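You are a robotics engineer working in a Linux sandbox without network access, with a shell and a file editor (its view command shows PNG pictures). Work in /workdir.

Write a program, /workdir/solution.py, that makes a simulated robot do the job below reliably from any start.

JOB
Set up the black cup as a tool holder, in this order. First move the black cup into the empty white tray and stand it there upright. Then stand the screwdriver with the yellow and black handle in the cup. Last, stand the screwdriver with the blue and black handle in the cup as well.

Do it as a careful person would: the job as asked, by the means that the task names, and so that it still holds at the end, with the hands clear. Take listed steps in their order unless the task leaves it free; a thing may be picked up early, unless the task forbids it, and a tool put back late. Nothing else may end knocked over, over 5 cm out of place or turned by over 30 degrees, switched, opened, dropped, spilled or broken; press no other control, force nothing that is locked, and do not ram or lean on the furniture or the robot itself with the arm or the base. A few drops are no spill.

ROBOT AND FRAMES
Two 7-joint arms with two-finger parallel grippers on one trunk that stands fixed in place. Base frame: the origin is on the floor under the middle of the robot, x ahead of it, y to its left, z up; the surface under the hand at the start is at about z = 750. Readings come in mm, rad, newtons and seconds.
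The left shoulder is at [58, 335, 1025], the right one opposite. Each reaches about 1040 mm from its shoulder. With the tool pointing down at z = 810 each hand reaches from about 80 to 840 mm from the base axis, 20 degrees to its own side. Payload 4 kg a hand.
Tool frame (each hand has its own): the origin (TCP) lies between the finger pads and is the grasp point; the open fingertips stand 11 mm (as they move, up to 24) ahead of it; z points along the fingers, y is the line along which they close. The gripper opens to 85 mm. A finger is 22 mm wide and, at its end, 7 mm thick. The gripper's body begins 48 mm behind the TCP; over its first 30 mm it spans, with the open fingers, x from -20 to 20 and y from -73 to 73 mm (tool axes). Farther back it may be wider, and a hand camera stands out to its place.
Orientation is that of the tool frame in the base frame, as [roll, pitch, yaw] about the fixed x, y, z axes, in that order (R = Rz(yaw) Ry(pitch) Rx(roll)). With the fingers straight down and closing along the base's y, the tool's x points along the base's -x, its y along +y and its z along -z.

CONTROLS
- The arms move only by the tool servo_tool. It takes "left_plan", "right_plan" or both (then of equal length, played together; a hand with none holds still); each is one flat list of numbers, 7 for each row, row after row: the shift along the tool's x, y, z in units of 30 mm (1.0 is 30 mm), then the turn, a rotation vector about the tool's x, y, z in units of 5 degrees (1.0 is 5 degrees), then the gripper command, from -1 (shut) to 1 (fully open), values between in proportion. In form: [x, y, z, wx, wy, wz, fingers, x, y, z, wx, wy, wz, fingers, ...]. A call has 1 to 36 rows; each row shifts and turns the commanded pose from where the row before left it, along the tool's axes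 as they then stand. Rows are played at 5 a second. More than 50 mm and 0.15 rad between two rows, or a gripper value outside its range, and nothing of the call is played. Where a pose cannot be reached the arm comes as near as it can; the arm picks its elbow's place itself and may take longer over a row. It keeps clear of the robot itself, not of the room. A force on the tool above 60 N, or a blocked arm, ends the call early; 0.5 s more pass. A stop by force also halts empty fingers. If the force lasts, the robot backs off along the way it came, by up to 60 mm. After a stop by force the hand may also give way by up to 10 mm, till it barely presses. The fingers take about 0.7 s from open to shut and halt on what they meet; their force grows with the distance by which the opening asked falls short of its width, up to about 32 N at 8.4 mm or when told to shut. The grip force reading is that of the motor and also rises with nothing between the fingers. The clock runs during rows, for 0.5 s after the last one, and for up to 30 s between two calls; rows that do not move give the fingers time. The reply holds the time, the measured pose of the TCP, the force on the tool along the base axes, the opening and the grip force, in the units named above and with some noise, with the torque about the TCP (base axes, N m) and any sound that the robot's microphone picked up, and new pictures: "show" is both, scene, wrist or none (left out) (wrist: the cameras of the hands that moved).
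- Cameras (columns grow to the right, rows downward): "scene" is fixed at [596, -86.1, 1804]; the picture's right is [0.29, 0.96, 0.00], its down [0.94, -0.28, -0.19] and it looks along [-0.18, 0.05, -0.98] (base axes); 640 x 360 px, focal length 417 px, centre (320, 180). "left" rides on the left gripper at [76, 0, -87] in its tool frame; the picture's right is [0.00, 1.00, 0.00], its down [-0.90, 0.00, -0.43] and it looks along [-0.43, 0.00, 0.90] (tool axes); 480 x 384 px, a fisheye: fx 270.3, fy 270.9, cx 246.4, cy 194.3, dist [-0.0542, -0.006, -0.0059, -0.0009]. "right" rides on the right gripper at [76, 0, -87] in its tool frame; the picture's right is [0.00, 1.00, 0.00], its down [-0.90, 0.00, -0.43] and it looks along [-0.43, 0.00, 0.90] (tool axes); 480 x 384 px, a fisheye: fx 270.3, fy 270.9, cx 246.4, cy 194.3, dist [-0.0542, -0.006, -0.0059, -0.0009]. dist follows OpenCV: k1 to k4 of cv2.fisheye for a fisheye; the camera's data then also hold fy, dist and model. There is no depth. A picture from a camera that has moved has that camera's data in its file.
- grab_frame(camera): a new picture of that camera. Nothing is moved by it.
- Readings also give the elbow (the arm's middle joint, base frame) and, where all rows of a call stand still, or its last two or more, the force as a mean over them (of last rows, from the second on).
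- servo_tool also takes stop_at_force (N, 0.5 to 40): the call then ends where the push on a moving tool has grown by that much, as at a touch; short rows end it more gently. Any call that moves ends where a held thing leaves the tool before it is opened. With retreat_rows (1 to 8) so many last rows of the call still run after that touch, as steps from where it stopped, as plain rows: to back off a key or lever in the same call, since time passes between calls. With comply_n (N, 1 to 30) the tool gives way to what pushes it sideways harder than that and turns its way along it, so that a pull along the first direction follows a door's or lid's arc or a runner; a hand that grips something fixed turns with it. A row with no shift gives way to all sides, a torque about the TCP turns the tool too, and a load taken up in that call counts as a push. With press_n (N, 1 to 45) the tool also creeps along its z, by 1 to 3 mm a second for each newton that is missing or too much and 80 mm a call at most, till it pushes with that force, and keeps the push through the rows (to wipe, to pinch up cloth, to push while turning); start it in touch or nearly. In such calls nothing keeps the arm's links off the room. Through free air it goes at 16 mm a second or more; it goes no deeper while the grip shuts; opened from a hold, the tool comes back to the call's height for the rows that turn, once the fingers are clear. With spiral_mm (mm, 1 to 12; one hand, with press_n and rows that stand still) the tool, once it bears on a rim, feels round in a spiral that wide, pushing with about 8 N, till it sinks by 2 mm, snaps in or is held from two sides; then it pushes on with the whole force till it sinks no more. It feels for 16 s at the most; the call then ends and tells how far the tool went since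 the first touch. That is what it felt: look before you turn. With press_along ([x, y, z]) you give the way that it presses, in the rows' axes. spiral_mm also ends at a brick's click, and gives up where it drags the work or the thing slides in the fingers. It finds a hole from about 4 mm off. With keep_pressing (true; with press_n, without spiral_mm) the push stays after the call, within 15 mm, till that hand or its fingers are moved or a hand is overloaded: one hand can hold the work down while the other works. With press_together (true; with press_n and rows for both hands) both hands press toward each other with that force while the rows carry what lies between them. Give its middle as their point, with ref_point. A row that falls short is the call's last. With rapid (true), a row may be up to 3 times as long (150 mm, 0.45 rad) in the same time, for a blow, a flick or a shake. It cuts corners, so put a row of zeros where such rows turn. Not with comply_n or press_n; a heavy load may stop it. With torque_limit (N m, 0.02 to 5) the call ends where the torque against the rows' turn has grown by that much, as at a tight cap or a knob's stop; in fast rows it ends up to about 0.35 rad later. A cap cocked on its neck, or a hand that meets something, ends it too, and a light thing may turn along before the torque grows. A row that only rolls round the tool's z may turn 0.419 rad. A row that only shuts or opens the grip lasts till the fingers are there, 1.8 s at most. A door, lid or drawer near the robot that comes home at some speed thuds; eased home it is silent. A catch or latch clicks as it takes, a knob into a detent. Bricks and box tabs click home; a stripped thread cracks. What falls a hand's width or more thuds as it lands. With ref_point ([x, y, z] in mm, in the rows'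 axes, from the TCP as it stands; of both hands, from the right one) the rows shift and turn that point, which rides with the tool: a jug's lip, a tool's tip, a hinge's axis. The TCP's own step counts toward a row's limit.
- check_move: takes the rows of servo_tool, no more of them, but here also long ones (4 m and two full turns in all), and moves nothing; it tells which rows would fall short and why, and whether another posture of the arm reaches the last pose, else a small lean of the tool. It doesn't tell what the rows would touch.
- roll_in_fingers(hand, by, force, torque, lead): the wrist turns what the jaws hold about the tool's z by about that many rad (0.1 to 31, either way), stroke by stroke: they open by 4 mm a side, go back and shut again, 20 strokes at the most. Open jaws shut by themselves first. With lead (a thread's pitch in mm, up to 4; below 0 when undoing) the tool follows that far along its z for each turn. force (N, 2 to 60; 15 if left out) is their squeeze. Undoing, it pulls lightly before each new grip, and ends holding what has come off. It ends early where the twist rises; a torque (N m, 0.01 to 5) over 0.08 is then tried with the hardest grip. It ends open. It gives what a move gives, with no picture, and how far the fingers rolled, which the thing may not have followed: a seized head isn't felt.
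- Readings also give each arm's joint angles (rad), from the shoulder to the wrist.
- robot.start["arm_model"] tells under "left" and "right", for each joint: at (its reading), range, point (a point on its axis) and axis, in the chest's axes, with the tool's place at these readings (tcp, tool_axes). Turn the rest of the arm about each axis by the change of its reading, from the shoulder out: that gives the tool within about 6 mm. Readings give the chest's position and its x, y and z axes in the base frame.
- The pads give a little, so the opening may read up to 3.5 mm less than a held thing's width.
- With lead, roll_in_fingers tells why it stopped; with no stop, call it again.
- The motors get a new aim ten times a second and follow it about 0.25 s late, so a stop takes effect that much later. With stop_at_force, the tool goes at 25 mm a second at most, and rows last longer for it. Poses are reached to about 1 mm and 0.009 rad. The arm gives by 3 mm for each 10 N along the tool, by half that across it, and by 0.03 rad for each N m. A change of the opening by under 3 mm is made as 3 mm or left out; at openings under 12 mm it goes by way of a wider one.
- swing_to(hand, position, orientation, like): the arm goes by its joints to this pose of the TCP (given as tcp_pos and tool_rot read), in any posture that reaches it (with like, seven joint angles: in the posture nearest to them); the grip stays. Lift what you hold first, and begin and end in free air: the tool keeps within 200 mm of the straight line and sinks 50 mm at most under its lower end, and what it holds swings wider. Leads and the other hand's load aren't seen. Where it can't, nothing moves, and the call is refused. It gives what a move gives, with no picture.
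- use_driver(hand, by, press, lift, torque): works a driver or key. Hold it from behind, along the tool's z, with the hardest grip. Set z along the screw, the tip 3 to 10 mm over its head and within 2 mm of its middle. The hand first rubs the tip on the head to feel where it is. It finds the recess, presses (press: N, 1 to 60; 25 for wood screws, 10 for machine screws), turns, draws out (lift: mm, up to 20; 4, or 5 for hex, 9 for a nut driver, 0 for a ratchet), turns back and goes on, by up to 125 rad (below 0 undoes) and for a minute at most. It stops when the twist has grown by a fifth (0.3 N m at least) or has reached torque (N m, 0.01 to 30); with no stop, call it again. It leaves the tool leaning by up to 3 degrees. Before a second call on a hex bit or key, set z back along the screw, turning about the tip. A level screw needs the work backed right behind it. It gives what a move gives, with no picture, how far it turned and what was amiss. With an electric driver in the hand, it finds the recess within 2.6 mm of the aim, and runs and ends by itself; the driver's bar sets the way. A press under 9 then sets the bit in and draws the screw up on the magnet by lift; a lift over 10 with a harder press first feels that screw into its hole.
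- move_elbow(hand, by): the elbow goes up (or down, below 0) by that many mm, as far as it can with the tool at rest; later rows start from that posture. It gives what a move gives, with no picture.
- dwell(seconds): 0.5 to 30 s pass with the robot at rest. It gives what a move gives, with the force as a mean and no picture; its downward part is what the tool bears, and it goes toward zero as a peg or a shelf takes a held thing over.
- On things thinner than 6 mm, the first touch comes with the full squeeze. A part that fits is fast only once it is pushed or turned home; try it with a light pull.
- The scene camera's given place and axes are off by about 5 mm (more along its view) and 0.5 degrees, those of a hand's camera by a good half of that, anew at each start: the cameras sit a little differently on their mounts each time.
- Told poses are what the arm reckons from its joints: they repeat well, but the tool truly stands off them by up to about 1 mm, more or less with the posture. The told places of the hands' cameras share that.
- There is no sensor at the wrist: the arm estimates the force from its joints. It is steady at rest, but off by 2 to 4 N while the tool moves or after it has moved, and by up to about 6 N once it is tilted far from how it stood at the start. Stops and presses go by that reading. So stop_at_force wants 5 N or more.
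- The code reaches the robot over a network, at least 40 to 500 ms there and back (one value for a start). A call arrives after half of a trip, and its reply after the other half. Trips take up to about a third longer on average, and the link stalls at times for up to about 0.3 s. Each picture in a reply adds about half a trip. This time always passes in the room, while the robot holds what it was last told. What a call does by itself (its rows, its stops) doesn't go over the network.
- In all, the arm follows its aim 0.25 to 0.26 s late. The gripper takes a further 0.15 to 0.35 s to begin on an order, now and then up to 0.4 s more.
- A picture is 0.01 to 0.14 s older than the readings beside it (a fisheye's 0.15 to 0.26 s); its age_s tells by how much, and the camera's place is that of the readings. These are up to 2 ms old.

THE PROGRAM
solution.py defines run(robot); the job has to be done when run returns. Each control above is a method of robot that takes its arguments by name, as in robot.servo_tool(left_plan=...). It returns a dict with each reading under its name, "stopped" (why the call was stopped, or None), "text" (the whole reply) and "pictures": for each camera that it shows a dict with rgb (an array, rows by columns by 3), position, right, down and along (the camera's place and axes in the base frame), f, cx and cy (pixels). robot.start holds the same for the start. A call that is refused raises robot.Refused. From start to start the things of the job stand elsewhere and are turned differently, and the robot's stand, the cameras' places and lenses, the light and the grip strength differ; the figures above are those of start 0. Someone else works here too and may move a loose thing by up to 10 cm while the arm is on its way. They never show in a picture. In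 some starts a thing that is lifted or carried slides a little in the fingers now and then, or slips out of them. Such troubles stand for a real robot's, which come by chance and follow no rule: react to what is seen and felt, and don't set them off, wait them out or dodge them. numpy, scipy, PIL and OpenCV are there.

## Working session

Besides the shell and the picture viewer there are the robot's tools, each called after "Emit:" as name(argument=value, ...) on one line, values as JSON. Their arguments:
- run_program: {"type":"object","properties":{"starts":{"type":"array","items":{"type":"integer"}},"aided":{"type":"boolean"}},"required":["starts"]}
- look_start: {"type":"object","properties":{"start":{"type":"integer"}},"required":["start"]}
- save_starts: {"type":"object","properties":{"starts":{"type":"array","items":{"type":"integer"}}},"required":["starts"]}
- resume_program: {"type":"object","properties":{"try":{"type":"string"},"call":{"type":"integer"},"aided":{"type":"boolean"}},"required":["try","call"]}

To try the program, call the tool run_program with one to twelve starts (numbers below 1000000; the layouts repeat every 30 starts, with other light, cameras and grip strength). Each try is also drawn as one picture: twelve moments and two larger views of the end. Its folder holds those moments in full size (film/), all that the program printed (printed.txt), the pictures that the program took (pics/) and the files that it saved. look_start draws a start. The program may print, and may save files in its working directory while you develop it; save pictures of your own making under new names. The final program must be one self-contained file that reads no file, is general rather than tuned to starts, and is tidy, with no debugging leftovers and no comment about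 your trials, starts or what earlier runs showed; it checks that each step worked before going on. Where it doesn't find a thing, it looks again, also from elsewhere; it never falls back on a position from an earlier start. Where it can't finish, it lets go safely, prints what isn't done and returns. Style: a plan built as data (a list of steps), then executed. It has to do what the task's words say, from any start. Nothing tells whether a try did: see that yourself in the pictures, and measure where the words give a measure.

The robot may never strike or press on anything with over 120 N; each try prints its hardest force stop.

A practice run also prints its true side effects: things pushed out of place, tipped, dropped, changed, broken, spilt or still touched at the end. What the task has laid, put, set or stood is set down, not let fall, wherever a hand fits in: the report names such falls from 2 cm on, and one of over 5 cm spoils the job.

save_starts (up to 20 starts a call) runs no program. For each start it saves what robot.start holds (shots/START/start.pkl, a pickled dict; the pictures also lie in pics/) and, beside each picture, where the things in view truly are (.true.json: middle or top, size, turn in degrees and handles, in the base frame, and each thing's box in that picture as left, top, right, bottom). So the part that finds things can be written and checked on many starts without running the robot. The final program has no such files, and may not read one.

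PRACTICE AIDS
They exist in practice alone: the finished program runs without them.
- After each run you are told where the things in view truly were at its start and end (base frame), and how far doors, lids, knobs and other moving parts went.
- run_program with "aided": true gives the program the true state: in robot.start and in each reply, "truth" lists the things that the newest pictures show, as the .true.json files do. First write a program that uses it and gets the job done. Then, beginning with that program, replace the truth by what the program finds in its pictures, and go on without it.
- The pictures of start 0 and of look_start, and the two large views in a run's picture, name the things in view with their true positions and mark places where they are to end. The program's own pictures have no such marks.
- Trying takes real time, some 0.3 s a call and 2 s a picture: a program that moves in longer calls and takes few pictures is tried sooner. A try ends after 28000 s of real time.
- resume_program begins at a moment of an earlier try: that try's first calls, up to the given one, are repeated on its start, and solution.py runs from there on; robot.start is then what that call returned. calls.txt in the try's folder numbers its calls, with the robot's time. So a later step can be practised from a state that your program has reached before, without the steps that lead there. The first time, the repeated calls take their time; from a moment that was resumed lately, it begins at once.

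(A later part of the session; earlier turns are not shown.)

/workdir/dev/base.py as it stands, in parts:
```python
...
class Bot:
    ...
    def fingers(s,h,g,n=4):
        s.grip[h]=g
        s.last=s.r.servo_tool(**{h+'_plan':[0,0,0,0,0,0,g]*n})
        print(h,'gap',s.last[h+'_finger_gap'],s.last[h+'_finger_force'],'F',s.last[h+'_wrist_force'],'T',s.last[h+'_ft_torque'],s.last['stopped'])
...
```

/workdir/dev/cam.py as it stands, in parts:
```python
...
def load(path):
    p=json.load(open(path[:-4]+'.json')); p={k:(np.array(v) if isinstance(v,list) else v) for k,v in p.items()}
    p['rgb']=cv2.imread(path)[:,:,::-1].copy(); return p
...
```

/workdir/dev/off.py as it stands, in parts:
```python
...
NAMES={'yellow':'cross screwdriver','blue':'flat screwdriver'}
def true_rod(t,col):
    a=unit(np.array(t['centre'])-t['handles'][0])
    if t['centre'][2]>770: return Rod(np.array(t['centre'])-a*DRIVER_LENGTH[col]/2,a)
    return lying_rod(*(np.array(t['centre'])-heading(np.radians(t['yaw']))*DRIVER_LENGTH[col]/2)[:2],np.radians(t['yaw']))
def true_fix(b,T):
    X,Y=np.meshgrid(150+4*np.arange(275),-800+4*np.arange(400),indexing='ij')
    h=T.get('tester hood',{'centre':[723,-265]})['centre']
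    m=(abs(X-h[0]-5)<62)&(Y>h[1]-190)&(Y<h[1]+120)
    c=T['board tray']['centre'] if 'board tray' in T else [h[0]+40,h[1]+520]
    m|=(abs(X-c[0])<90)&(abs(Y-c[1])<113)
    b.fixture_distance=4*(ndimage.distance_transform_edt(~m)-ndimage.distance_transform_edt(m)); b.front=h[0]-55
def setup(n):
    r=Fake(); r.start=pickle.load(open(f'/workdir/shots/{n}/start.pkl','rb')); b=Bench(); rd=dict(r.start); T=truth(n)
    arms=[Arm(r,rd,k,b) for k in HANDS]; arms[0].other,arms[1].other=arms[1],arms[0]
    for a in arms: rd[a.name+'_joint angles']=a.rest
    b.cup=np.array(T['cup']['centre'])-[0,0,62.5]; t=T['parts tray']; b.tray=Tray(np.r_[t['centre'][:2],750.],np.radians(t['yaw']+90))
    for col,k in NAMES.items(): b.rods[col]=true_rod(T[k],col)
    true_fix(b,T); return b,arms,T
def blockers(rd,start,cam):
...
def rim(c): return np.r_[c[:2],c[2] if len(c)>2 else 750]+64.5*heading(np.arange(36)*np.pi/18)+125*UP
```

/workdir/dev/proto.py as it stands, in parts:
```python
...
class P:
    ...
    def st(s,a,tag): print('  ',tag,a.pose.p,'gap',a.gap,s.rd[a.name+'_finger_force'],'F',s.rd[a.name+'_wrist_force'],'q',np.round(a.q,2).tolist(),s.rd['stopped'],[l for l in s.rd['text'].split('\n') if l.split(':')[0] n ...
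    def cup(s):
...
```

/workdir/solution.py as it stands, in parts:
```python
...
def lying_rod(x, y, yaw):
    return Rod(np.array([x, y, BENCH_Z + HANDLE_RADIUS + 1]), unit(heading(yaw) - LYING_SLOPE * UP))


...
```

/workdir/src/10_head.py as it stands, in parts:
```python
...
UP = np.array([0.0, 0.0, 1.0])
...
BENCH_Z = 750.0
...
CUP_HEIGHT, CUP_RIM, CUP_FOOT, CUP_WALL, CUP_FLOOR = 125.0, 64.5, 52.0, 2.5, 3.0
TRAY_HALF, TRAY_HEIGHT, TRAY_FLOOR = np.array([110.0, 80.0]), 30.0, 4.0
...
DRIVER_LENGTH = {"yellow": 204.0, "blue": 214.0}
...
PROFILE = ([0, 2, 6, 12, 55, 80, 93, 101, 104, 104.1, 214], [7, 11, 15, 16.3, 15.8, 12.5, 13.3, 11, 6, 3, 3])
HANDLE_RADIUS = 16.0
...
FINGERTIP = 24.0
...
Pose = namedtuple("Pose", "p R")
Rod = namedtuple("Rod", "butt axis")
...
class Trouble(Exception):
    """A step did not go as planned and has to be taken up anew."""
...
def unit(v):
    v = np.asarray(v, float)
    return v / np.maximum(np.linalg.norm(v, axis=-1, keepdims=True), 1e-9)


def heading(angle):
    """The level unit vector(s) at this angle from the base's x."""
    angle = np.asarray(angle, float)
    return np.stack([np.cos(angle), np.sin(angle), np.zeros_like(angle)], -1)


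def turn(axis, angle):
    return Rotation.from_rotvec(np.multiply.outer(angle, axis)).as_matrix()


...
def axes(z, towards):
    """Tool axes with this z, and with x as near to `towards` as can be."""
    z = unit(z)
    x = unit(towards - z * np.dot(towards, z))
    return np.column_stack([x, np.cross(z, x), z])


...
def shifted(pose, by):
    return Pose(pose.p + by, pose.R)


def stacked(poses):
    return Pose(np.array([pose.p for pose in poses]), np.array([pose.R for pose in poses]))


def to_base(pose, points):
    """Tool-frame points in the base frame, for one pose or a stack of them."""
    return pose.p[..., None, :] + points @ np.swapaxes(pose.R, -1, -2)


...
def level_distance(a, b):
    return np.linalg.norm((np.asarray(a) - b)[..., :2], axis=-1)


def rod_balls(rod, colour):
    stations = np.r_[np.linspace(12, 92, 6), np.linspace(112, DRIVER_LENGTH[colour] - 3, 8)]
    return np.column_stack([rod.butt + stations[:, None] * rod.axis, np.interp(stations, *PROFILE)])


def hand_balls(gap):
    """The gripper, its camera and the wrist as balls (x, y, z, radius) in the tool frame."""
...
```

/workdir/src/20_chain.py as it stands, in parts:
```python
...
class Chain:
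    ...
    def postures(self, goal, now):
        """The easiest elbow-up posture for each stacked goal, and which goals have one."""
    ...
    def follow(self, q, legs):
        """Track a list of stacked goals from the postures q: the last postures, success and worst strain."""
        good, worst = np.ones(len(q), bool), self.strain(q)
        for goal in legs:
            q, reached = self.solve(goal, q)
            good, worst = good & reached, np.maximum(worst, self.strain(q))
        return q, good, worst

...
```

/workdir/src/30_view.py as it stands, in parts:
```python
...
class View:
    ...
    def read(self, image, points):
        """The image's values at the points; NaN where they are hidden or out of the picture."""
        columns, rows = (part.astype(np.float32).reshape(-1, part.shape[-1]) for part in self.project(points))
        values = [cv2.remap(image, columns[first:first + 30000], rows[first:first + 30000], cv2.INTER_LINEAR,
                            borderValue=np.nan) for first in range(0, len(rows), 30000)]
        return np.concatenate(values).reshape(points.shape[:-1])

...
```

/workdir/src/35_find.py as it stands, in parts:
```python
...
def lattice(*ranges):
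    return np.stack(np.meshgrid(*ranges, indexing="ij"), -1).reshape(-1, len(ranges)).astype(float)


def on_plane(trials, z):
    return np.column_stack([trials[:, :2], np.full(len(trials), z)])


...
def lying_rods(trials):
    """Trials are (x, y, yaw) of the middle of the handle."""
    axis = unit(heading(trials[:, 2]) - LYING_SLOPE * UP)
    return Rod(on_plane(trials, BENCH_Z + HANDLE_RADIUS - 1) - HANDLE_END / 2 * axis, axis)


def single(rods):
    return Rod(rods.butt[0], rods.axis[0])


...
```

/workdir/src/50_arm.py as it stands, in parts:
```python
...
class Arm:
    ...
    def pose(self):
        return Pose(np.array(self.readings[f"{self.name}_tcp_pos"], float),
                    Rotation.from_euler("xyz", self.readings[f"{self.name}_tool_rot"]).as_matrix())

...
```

View /tmp/v.png

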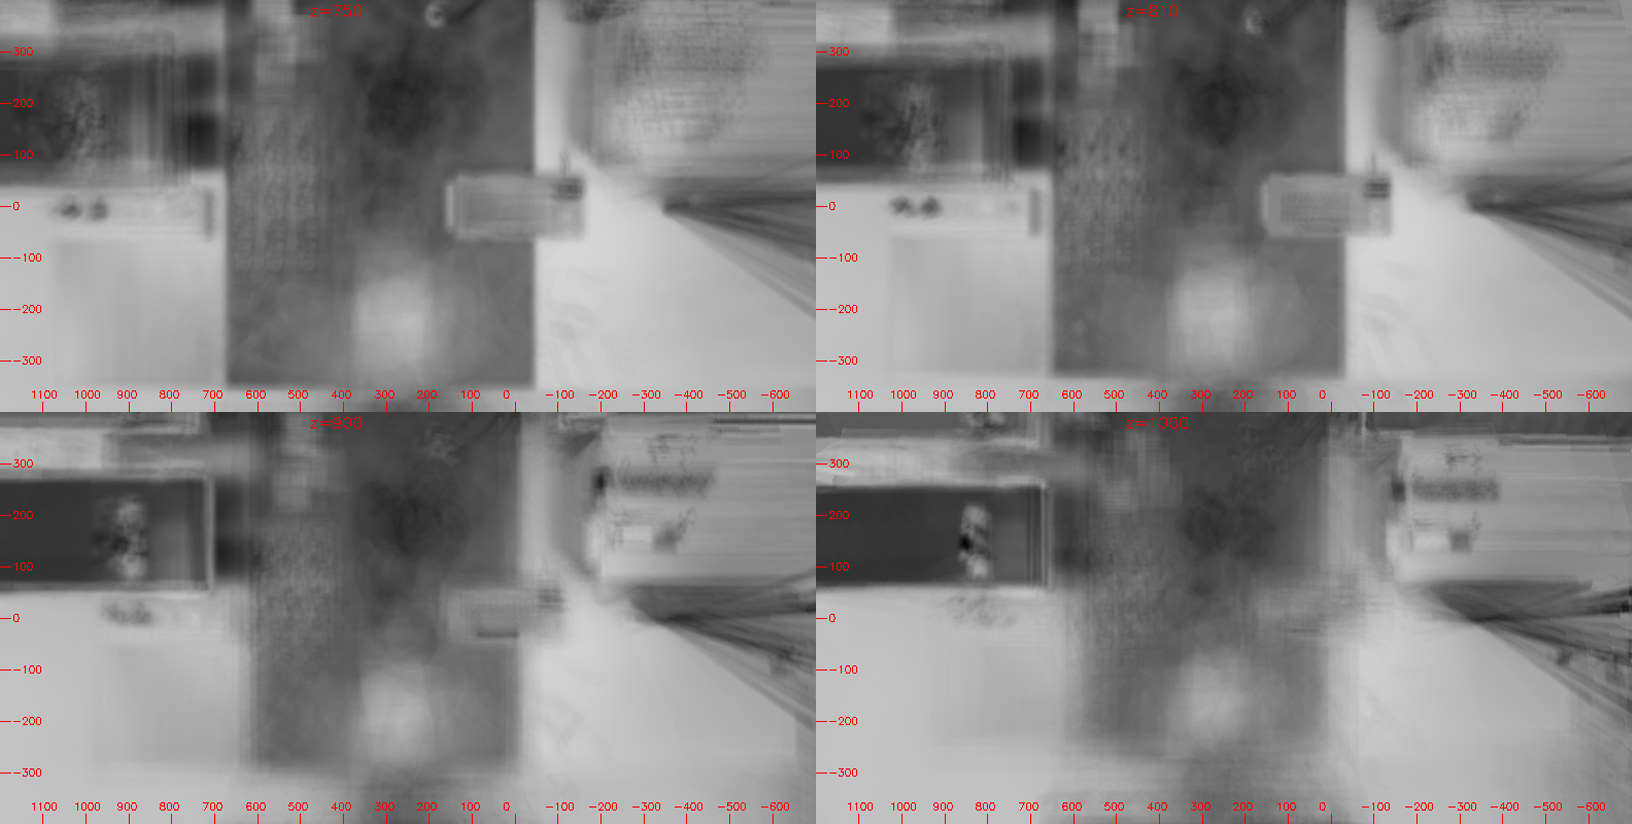

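```bash
cd /workdir && cat > src/40_bench.py <<'E'
# ---------------------------------------------------------------- what stands on the bench

FAR = 3000.0
TESTER_HALF, BOARDS_HALF = (60.0, 148.0), (90.0, 112.0)

# Boxes (least x, most x, least y, most y, top) measured from the middle of the tester and of the board tray.
AROUND_TESTER = {
    "tester": (-62, 62, -150, 150, 800),
    "its hood": (-58, 58, -70, 144, 870),
    "the hood's handle": (-40, -20, -15, 90, 898),
    "control box": (-64, 50, 675, FAR, 825),
    "conveyor": (25, FAR, 655, FAR, 1010),
    "machine": (60, FAR, -FAR, -110, 990),
    "its hose": (20, FAR, -FAR, -165, 960),
    "cabinet": (-15, FAR, -FAR, -300, FAR),
    "its door": (-130, FAR, -FAR, -400, FAR),
}
AROUND_BOARDS = {"board tray": (-91, 91, -113, 113, 775), "boards": (-80, 80, -100, 100, 812)}


class Bench:
    """Where the things were last seen, and how far any ball keeps from them."""

    def __init__(self):
        self.cup = None
        self.tray = None
        self.rods = {}
        self.tester = None
        self.boxes = np.array([[480.0, FAR, -FAR, FAR, 1010.0]])

    def set_fixtures(self, tester, boards):
        self.tester = tester
        self.boxes = np.array([np.add(box, [x, x, y, y, 0]) for (x, y), boxes in
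                               ((tester, AROUND_TESTER), (boards, AROUND_BOARDS)) for box in boxes.values()])

    def to_fixtures(self, points):
        x, y, z = np.moveaxis(points[..., None], -2, 0)
        x0, x1, y0, y1, top = self.boxes.T
        return box_distance(np.maximum(x0 - x, x - x1), np.maximum(y0 - y, y - y1), z - top).min(-1)

    def to_cup(self, points):
        height = points[..., 2] - self.cup[2]
        wall = np.interp(height, [0, 90, CUP_HEIGHT], [CUP_FOOT, CUP_RIM - 2, CUP_RIM]) - CUP_WALL / 2
        return np.hypot(level_distance(points, self.cup) - wall, np.maximum(height - CUP_HEIGHT, 0)) - CUP_WALL / 2

    def beyond_tray(self, points):
        """How far the points lie beyond the tray's ends and beyond its sides; below 0 within them."""
        return np.moveaxis(np.abs((points - self.tray.centre) @ turn(UP, self.tray.yaw))[..., :2] - TRAY_HALF, -1, 0)

    def to_tray(self, points):
        wall = np.abs(box_distance(*self.beyond_tray(points)) + 2)
        return box_distance(wall - 2, points[..., 2] - BENCH_Z - TRAY_HEIGHT)

    def clearance(self, points, radii, without=()):
        """The least gap between the balls (last axis) and all that is not named in `without`."""
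        gaps = {"top": points[..., 2] - BENCH_Z, "fixtures": self.to_fixtures(points)}
        gaps.update({colour: to_rod(points, rod, colour) for colour, rod in self.rods.items()})
        if self.cup is not None:
            gaps["cup"] = self.to_cup(points)
        if self.tray is not None:
            gaps["tray"] = self.to_tray(points)
        return (np.min([gap for name, gap in gaps.items() if name not in without], 0) - radii).min(-1)

    def is_open(self, points):
        """Whether these places are on the bench's top and free of fixtures."""
        low = points * [1, 1, 0] + (BENCH_Z + 5) * UP
        ahead = points[..., 0] - self.tester[0]
        return (self.to_fixtures(low) > -4) & (ahead > -380) & (ahead < 420)

    def cup_is_in_tray(self):
        return self.cup is not None and self.tray is not None and self.beyond_tray(self.cup).max() < -CUP_FOOT

    def stands_in_cup(self, colour):
        if self.cup is None or colour not in self.rods:
            return False
        butt, axis = self.rods[colour]
        return axis[2] < -0.7 and level_distance(butt + DRIVER_LENGTH[colour] * axis, self.cup) < CUP_RIM


def box_distance(*beyond):
    """The distance to a box from how far a point is beyond each pair of its faces; below 0 inside."""
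    beyond = np.array(beyond)
    return np.linalg.norm(np.maximum(beyond, 0), axis=0) + np.minimum(beyond.max(0), 0)


def to_rod(points, rod, colour):
    station = np.clip((points - rod.butt) @ rod.axis, 10, DRIVER_LENGTH[colour])
    return np.linalg.norm(points - rod.butt - station[..., None] * rod.axis, axis=-1) - np.interp(station, *PROFILE)


E
cat > src/60_plan.py <<'E'
# ---------------------------------------------------------------- choosing grasps and ways

CUP_GAP, ROD_GAP, LET_GO_GAP = 44.0, 56.0, 50.0
HOVER = 75.0
CARRY_HEIGHT = 60.0
OVER_RIM = CUP_HEIGHT + 25.0

Choice = namedtuple("Choice", "cost arm q pose kind")


def backed_off(pose, by=HOVER):
    """The pose drawn back and up, with no move across the fingers."""
    across = pose.R[:, 1]
    return shifted(pose, by * unit(UP - across[2] * across - pose.R[:, 2]))


def options(arm, kinds, hovers, poses, costs, balls, without, least_gap):
    """The poses that the arm can go straight to from their hovers, with the hover's posture; the best first."""
    q, good = arm.chain.postures(stacked(hovers), arm.q)
    end, reached, strain = arm.chain.follow(q, [stacked(poses)])
    gap = np.minimum(arm.clearance(end, balls, without), arm.clearance((q + end) / 2, balls, without))
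    cost = np.asarray(costs) + strain + 0.08 * np.abs(q - arm.q).max(1) + crowding(gap)
    return [Choice(cost[i], arm, q[i], poses[i], kinds[i])
            for i in np.argsort(cost) if good[i] and reached[i] and gap[i] > least_gap]


def crowding(gap):
    return 4 * np.exp(-np.maximum(gap, -20) / 8)


def best_first(choices):
    return sorted(choices, key=lambda choice: choice.cost)


def rim_grasp(cup, angle, tilt, way):
    """A pinch of the cup's wall, the tool leaning by `tilt` along the rim with its camera on top."""
    out, along = heading(angle), way * heading(angle + np.pi / 2)
    depth = min(6.0, 15 * np.cos(tilt) - 13.5 * np.sin(tilt) - 3)
    p = cup + (CUP_RIM - 2.5) * out - 11 * np.sin(tilt) * along + (CUP_HEIGHT - depth) * UP
    return Pose(p, axes(np.sin(tilt) * along - np.cos(tilt) * UP, along))


def cup_way(bench, start):
    """Corners for the cup's foot from `start` to over the tray: low, and round the fixtures if it can be."""
    vias = on_plane(np.vstack([(start + bench.tray.centre)[:2] / 2,
                               lattice(np.arange(400, 950, 40), np.arange(-280, 300, 40))]), 0.0)
    parts = np.linspace(0, 1, 14)[:, None]
    ways = []
    for height, toll in ((CARRY_HEIGHT, 0.0), (100.0, 100.0), (175.0, 300.0)):
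        first, last = np.r_[start[:2], BENCH_Z + height], np.r_[bench.tray.centre[:2], BENCH_Z + height]
        vias[:, 2] = BENCH_Z + height
        path = np.concatenate([first + parts * (vias[:, None] - first), last + parts * (vias[:, None] - last)], 1)
        x0, x1, y0, y1, _ = bench.boxes[bench.boxes[:, 4] > BENCH_Z + height - 25].T
        x, y = path[..., :1], path[..., 1:2]
        gap = box_distance(np.maximum(x0 - x, x - x1), np.maximum(y0 - y, y - y1)).min(-1) - CUP_RIM
        wanted = np.minimum(25, np.minimum(gap[:, :1], gap[:, 14:15]))
        legs = level_distance(vias, first), level_distance(vias, last)
        cost = toll + legs[0] + legs[1] + 0.1 * np.abs(legs[0] - legs[1]) + 20 * np.maximum(wanted - gap, 0).sum(1)
        ways.append((cost.min(), [first, vias[cost.argmin()].copy(), last]))
    return min(ways, key=lambda way: way[0])[1]


def cup_carry(arm, q, grasp, foot):
    """The poses that take the cup, held by `grasp` and with this foot, over the tray with least strain; or None."""
    first, via, last = cup_way(arm.bench, foot)
    low = np.r_[last[:2], BENCH_Z + TRAY_FLOOR]
    stops = [(first, 0), ((first + via) / 2, 0.25), (via, 0.5), ((via + last) / 2, 0.75), (last, 1), (low, 1)]
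    yaws = np.radians(np.arange(-120, 121, 15))
    paths = [[Pose(to + turn(UP, part * yaw) @ (grasp.p - foot), turn(UP, part * yaw) @ grasp.R) for to, part in stops]
             for yaw in yaws]
    q, good, cost = np.tile(q, (len(yaws), 1)), True, 0.3 * yaws ** 2
    for leg in zip(*paths):
        q, reached, strain = arm.chain.follow(q, [stacked(leg)])
        gap = arm.clearance(q, hand_balls(CUP_GAP), ("cup",))
        good, cost = good & reached & (gap > 0), cost + (strain + crowding(gap)) / 3
    return paths[np.where(good, cost, np.inf).argmin()][:-1] if good.any() else None


def choose_cup_grasp(arms, cup, tried):
    """The best pinch of the cup's rim from which the tray can be reached."""
    kinds = list(product(np.radians(np.arange(0, 360, 15)), np.radians([0, 15, 25, 35, 42, 48, 53, 58, 63]), (-1, 1)))
    poses = [rim_grasp(cup, *kind) for kind in kinds]
    hovers = [backed_off(pose) for pose in poses]
    costs = [2.5 * kind[1] ** 2 + 0.5 * tried.count(kind) for kind in kinds]
    found = [options(arm, kinds, hovers, poses, costs, hand_balls(CUP_GAP), ("cup",), 2) for arm in arms]
    for choice in best_first(sum(found, []))[:40]:
        q = choice.arm.chain.follow(choice.q[None], [stacked([choice.pose])])[0][0]
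        if cup_carry(choice.arm, q, choice.pose, cup):
            return choice
    raise Trouble("no hand can take the cup to the tray")


def handle_grasp(rod, tilt, way, station):
    """A grasp of a lying handle, the tool leaning by `tilt` toward the tip; `way` 1 has the camera on that side."""
    along = unit(rod.axis * [1, 1, 0])
    R = axes(np.sin(tilt) * along - np.cos(tilt) * UP, way * along)
    reach = (FINGERTIP * np.cos(tilt) + 11 * abs(np.sin(tilt)) + 3 - HANDLE_RADIUS) / np.cos(tilt)
    return Pose(rod.butt + station * rod.axis - reach * R[:, 2], R)


def in_tool(pose, rod):
    return Rod(pose.R.T @ (rod.butt - pose.p), pose.R.T @ rod.axis)


def standing_rod(cup, colour, angle, lean):
    """A screwdriver on its tip in the cup, leaning toward `angle`, its handle just short of the rim."""
    toward = heading(angle)
    axis = -np.sin(lean) * toward - np.cos(lean) * UP
    at_rim = cup + CUP_HEIGHT * UP + (CUP_RIM - CUP_WALL - 5 - HANDLE_RADIUS / np.cos(lean)) * toward
    tip = at_rim + (CUP_HEIGHT - CUP_FLOOR) / np.cos(lean) * axis
    return Rod(tip - DRIVER_LENGTH[colour] * axis, axis)


def standing_pose(cup, colour, held, angle, lean, roll):
    """The tool's pose that stands the held screwdriver so; at no `roll` the hand is on its upper side."""
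    rod = standing_rod(cup, colour, angle, lean)
    R = axes(rod.axis, turn(rod.axis, roll) @ heading(angle)) @ axes(held.axis, UP).T
    return Pose(rod.butt - R @ held.butt, R)


def standings(arm, colour, held):
    """Ways to stand the held screwdriver in the cup, clear of one that is there already; the best first."""
    bench = arm.bench
    kinds = list(product(np.radians(np.arange(0, 360, 15)), [LEAN], np.radians([0, -30, 30, -60, 60, -90, 90])))
    poses = [standing_pose(bench.cup, colour, held, *kind) for kind in kinds]
    hovers = [shifted(pose, OVER_RIM * UP) for pose in poses]
    balls = rod_balls(held, colour)
    beside = np.min([bench.clearance(to_base(stacked(poses), balls[:-2, :3]) + height * UP, balls[:-2, 3],
                                     ("top", "tray", "cup", colour)) for height in (0, 30, 60, 90)], 0)
    costs = np.array([0.5 * roll ** 2 for _, _, roll in kinds]) + crowding(beside)
    return options(arm, kinds, hovers, poses, costs, hand_balls(LET_GO_GAP), (colour,), 3)


LEAN = np.radians(15)
# Grasps of a handle: (the tool's tilt in degrees, the camera's side, what it costs to use it).
HANDLE_GRASPS = ((45, 1, 0.0), (38, 1, 0.1), (30, 1, 0.3), (20, 1, 0.6), (10, 1, 0.9), (0, 1, 1.2), (-12, 1, 1.8),
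                 (28, -1, 0.7), (15, -1, 0.9), (0, -1, 1.2), (-12, -1, 1.8))


def choose_handle_grasp(arms, rod, colour, tried):
    """The best grasp of a lying screwdriver from which it can be stood in the cup."""
    kinds, costs = zip(*(((np.radians(tilt), way, station), cost + more) for tilt, way, cost in HANDLE_GRASPS
                         for station, more in ((42.0, 0.0), (58.0, 0.6))))
    costs = np.add(costs, [0.3 * tried.count(kind) for kind in kinds])
    poses = [handle_grasp(rod, *kind) for kind in kinds]
    hovers = [shifted(pose, HOVER * UP) for pose in poses]
    found = [options(arm, kinds, hovers, poses, costs, hand_balls(ROD_GAP), ("top", colour), -2) for arm in arms]
    whole = []
    for choice in best_first(sum(found, [])):
        if len(whole) < 4:
            ends = standings(choice.arm, colour, in_tool(choice.pose, rod))
            whole += [choice._replace(cost=choice.cost + end.cost) for end in ends[:1]]
    if not whole:
        raise Trouble(f"no hand can take the {colour} screwdriver to the cup")
    return best_first(whole)[0]


E
python3 - <<'E'
s=open('/workdir/dev/off.py').read()
a=s.index('def true_fix'); b=s.index('def setup')
s=s[:a]+s[b:]
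s=s.replace("true_fix(b,T);","b.set_fixtures(*pickle.load(open('/workdir/dev/F.pkl','rb'))[n]);")
s=s.replace("    return lying_rod(*(np.array(t['centre'])-heading(np.radians(t['yaw']))*DRIVER_LENGTH[col]/2)[:2],np.radians(t['yaw']))","    y=np.radians(t['yaw']); return single(lying_rods(np.r_[(np.array(t['centre'])-heading(y)*(DRIVER_LENGTH[col]/2-52))[:2],y][None]))")
open('/workdir/dev/off.py','w').write(s)
E
cp /tmp/F.pkl dev/F.pkl
cat > /tmp/t1.py <<'E'
exec(open('/workdir/dev/off.py').read())
def gap(ch,g,wo):
    end=ch.arm.chain.follow(ch.q[None],[stacked([ch.pose])])[0]; return ch.arm.clearance(end,hand_balls(g),wo)[0]
for n in range(int(sys.argv[1]),30,2):
    b,arms,T=setup(n); t0=time.time()
    try: ch=choose_cup_grasp(arms,b.cup,[]); out='%2d cup %s t%.0f c%.1f'%(n,ch.arm.name[0],np.degrees(ch.kind[1]),ch.cost)
    except Trouble as e: out='%2d CUP FAIL'%n
    b.cup=b.tray.centre+4*UP
    for col in NAMES:
        try:
            ch=choose_handle_grasp(arms,b.rods[col],col,[]); st=standings(ch.arm,col,in_tool(ch.pose,b.rods[col]))[0]
            out+=' | %s %s b%.0f w%d s%.0f gap%.0f -> a%.0f r%.0f gap%.0f c%.1f'%(col[0],ch.arm.name[0],np.degrees(ch.kind[0]),ch.kind[1],ch.kind[2],gap(ch,ROD_GAP,('top',col)),np.degrees(st.kind[0]),np.degrees(st.kind[2]),gap(st,LET_GO_GAP,(col,)),ch.cost)
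            b.rods[col]=standing_rod(b.cup,col,*st.kind[:2])
        except Trouble as e: out+=' | FAIL '+col
    print(out,'%.0fs'%(time.time()-t0),flush=True)
E
export OMP_NUM_THREADS=1; (python3 /tmp/t1.py 0 > /tmp/a.txt & python3 /tmp/t1.py 1 > /tmp/b.txt; wait); sort -n /tmp/a.txt /tmp/b.txt
```

```text
 0 cup r t0 c0.3 | y l b20 w1 s42 gap124 -> a255 r0 gap23 c2.0 | b l b38 w1 s42 gap26 -> a75 r30 gap31 c1.7 7s
 1 cup r t48 c2.1 | y l b20 w1 s42 gap26 -> a270 r0 gap23 c1.8 | b r b45 w1 s42 gap176 -> a120 r0 gap21 c2.3 7s
 2 cup r t15 c0.5 | y r b20 w1 s42 gap22 -> a120 r0 gap23 c1.9 | b l b20 w1 s42 gap17 -> a300 r60 gap26 c2.8 7s
 3 cup r t42 c1.7 | y l b30 w1 s42 gap34 -> a255 r0 gap25 c1.7 | b l b45 w1 s42 gap49 -> a75 r30 gap32 c1.5 7s
 4 cup r t35 c1.2 | y l b28 w-1 s42 gap142 -> a315 r0 gap24 c1.4 | b r b10 w1 s42 gap101 -> a150 r60 gap12 c3.8 7s
 5 cup r t0 c0.3 | y r b38 w1 s42 gap33 -> a105 r0 gap26 c1.1 | b r b30 w1 s42 gap35 -> a285 r-30 gap29 c2.1 7s
 6 cup r t48 c2.3 | y r b38 w1 s42 gap117 -> a90 r0 gap26 c1.0 | b r b38 w1 s42 gap173 -> a285 r-30 gap31 c2.0 8s
 7 cup l t48 c2.1 | y l b45 w1 s42 gap14 -> a270 r0 gap27 c2.0 | b r b45 w1 s42 gap67 -> a105 r30 gap31 c1.7 7s
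 8 cup r t42 c1.6 | y l b30 w1 s42 gap34 -> a255 r0 gap25 c1.6 | b r b0 w1 s58 gap5 -> a45 r60 gap11 c7.1 8s
 9 cup r t42 c1.7 | y r b45 w1 s42 gap111 -> a105 r0 gap27 c0.8 | b l b45 w1 s42 gap61 -> a240 r0 gap32 c1.4 6s
10 cup l t53 c2.5 | y l b28 w-1 s42 gap162 -> a330 r0 gap24 c1.3 | b r b0 w1 s58 gap2 -> a150 r60 gap10 c8.3 8s
11 cup r t35 c1.3 | y l b15 w-1 s42 gap9 -> a330 r0 gap22 c3.0 | b r b45 w1 s42 gap52 -> a135 r30 gap32 c1.6 9s
12 cup l t25 c0.7 | y l b28 w-1 s42 gap38 -> a315 r0 gap24 c1.4 | b r b20 w1 s42 gap37 -> a135 r30 gap14 c2.6 7s
13 cup r t35 c1.2 | y r b38 w1 s42 gap29 -> a90 r0 gap26 c1.2 | b r b38 w1 s42 gap155 -> a270 r-30 gap31 c1.9 8s
14 cup r t42 c1.7 | y r b45 w1 s42 gap42 -> a90 r0 gap27 c0.9 | b l b45 w1 s42 gap78 -> a255 r-30 gap31 c1.5 6s
15 cup r t25 c0.7 | y r b38 w1 s42 gap28 -> a135 r0 gap26 c1.0 | b l b0 w1 s42 gap82 -> a300 r60 gap17 c3.7 6s
16 cup r t48 c2.1 | y l b15 w-1 s42 gap21 -> a330 r0 gap22 c2.3 | b r b45 w1 s42 gap50 -> a135 r30 gap32 c1.5 7s
17 cup r t42 c1.7 | y l b15 w-1 s42 gap32 -> a315 r0 gap22 c1.7 | b r b15 w-1 s42 gap82 -> a75 r60 gap27 c2.9 8s
18 cup l t25 c0.7 | y r b38 w1 s42 gap106 -> a75 r0 gap26 c1.0 | b r b30 w1 s42 gap238 -> a300 r-30 gap20 c2.7 8s
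19 cup l t25 c0.7 | y l b28 w-1 s42 gap65 -> a315 r0 gap24 c1.4 | b l b20 w1 s42 gap40 -> a180 r-60 gap28 c2.3 8s
20 cup r t25 c0.9 | y l b38 w1 s42 gap146 -> a270 r0 gap26 c1.7 | b r b45 w1 s42 gap207 -> a105 r30 gap31 c2.0 8s
21 cup r t42 c1.7 | y l b15 w-1 s42 gap35 -> a330 r0 gap22 c1.8 | b r b30 w1 s42 gap156 -> a135 r30 gap26 c1.7 8s
22 cup r t25 c0.7 | y r b45 w1 s42 gap82 -> a105 r0 gap27 c1.1 | b r b20 w1 s42 gap128 -> a285 r-30 gap14 c3.1 9s
23 cup l t0 c0.3 | y l b45 w1 s42 gap111 -> a240 r0 gap27 c2.0 | b r b38 w1 s42 gap80 -> a105 r0 gap27 c1.5 9s
24 cup l t48 c2.1 | y l b10 w1 s42 gap115 -> a210 r-60 gap18 c2.9 | b r b-12 w1 s42 gap41 -> a0 r-90 gap18 c5.6 9s
25 cup r t25 c0.7 | y l b45 w1 s42 gap42 -> a255 r0 gap27 c1.4 | b r b-12 w-1 s42 gap16 -> a45 r90 gap18 c5.6 8s
26 cup r t25 c0.8 | y l b15 w-1 s42 gap60 -> a315 r0 gap22 c1.8 | b r b38 w1 s42 gap42 -> a90 r0 gap27 c1.4 9s
27 cup r t25 c0.7 | y r b38 w1 s42 gap30 -> a90 r0 gap26 c1.3 | b l b45 w1 s42 gap39 -> a255 r-30 gap31 c1.5 9s
28 cup r t15 c0.4 | y l b28 w-1 s42 gap70 -> a330 r0 gap24 c1.6 | b r b45 w1 s42 gap124 -> a150 r30 gap32 c1.8 8s
29 cup r t25 c0.7 | y l b15 w-1 s42 gap7 -> a45 r0 gap22 c3.9 | FAIL blue 6s
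```

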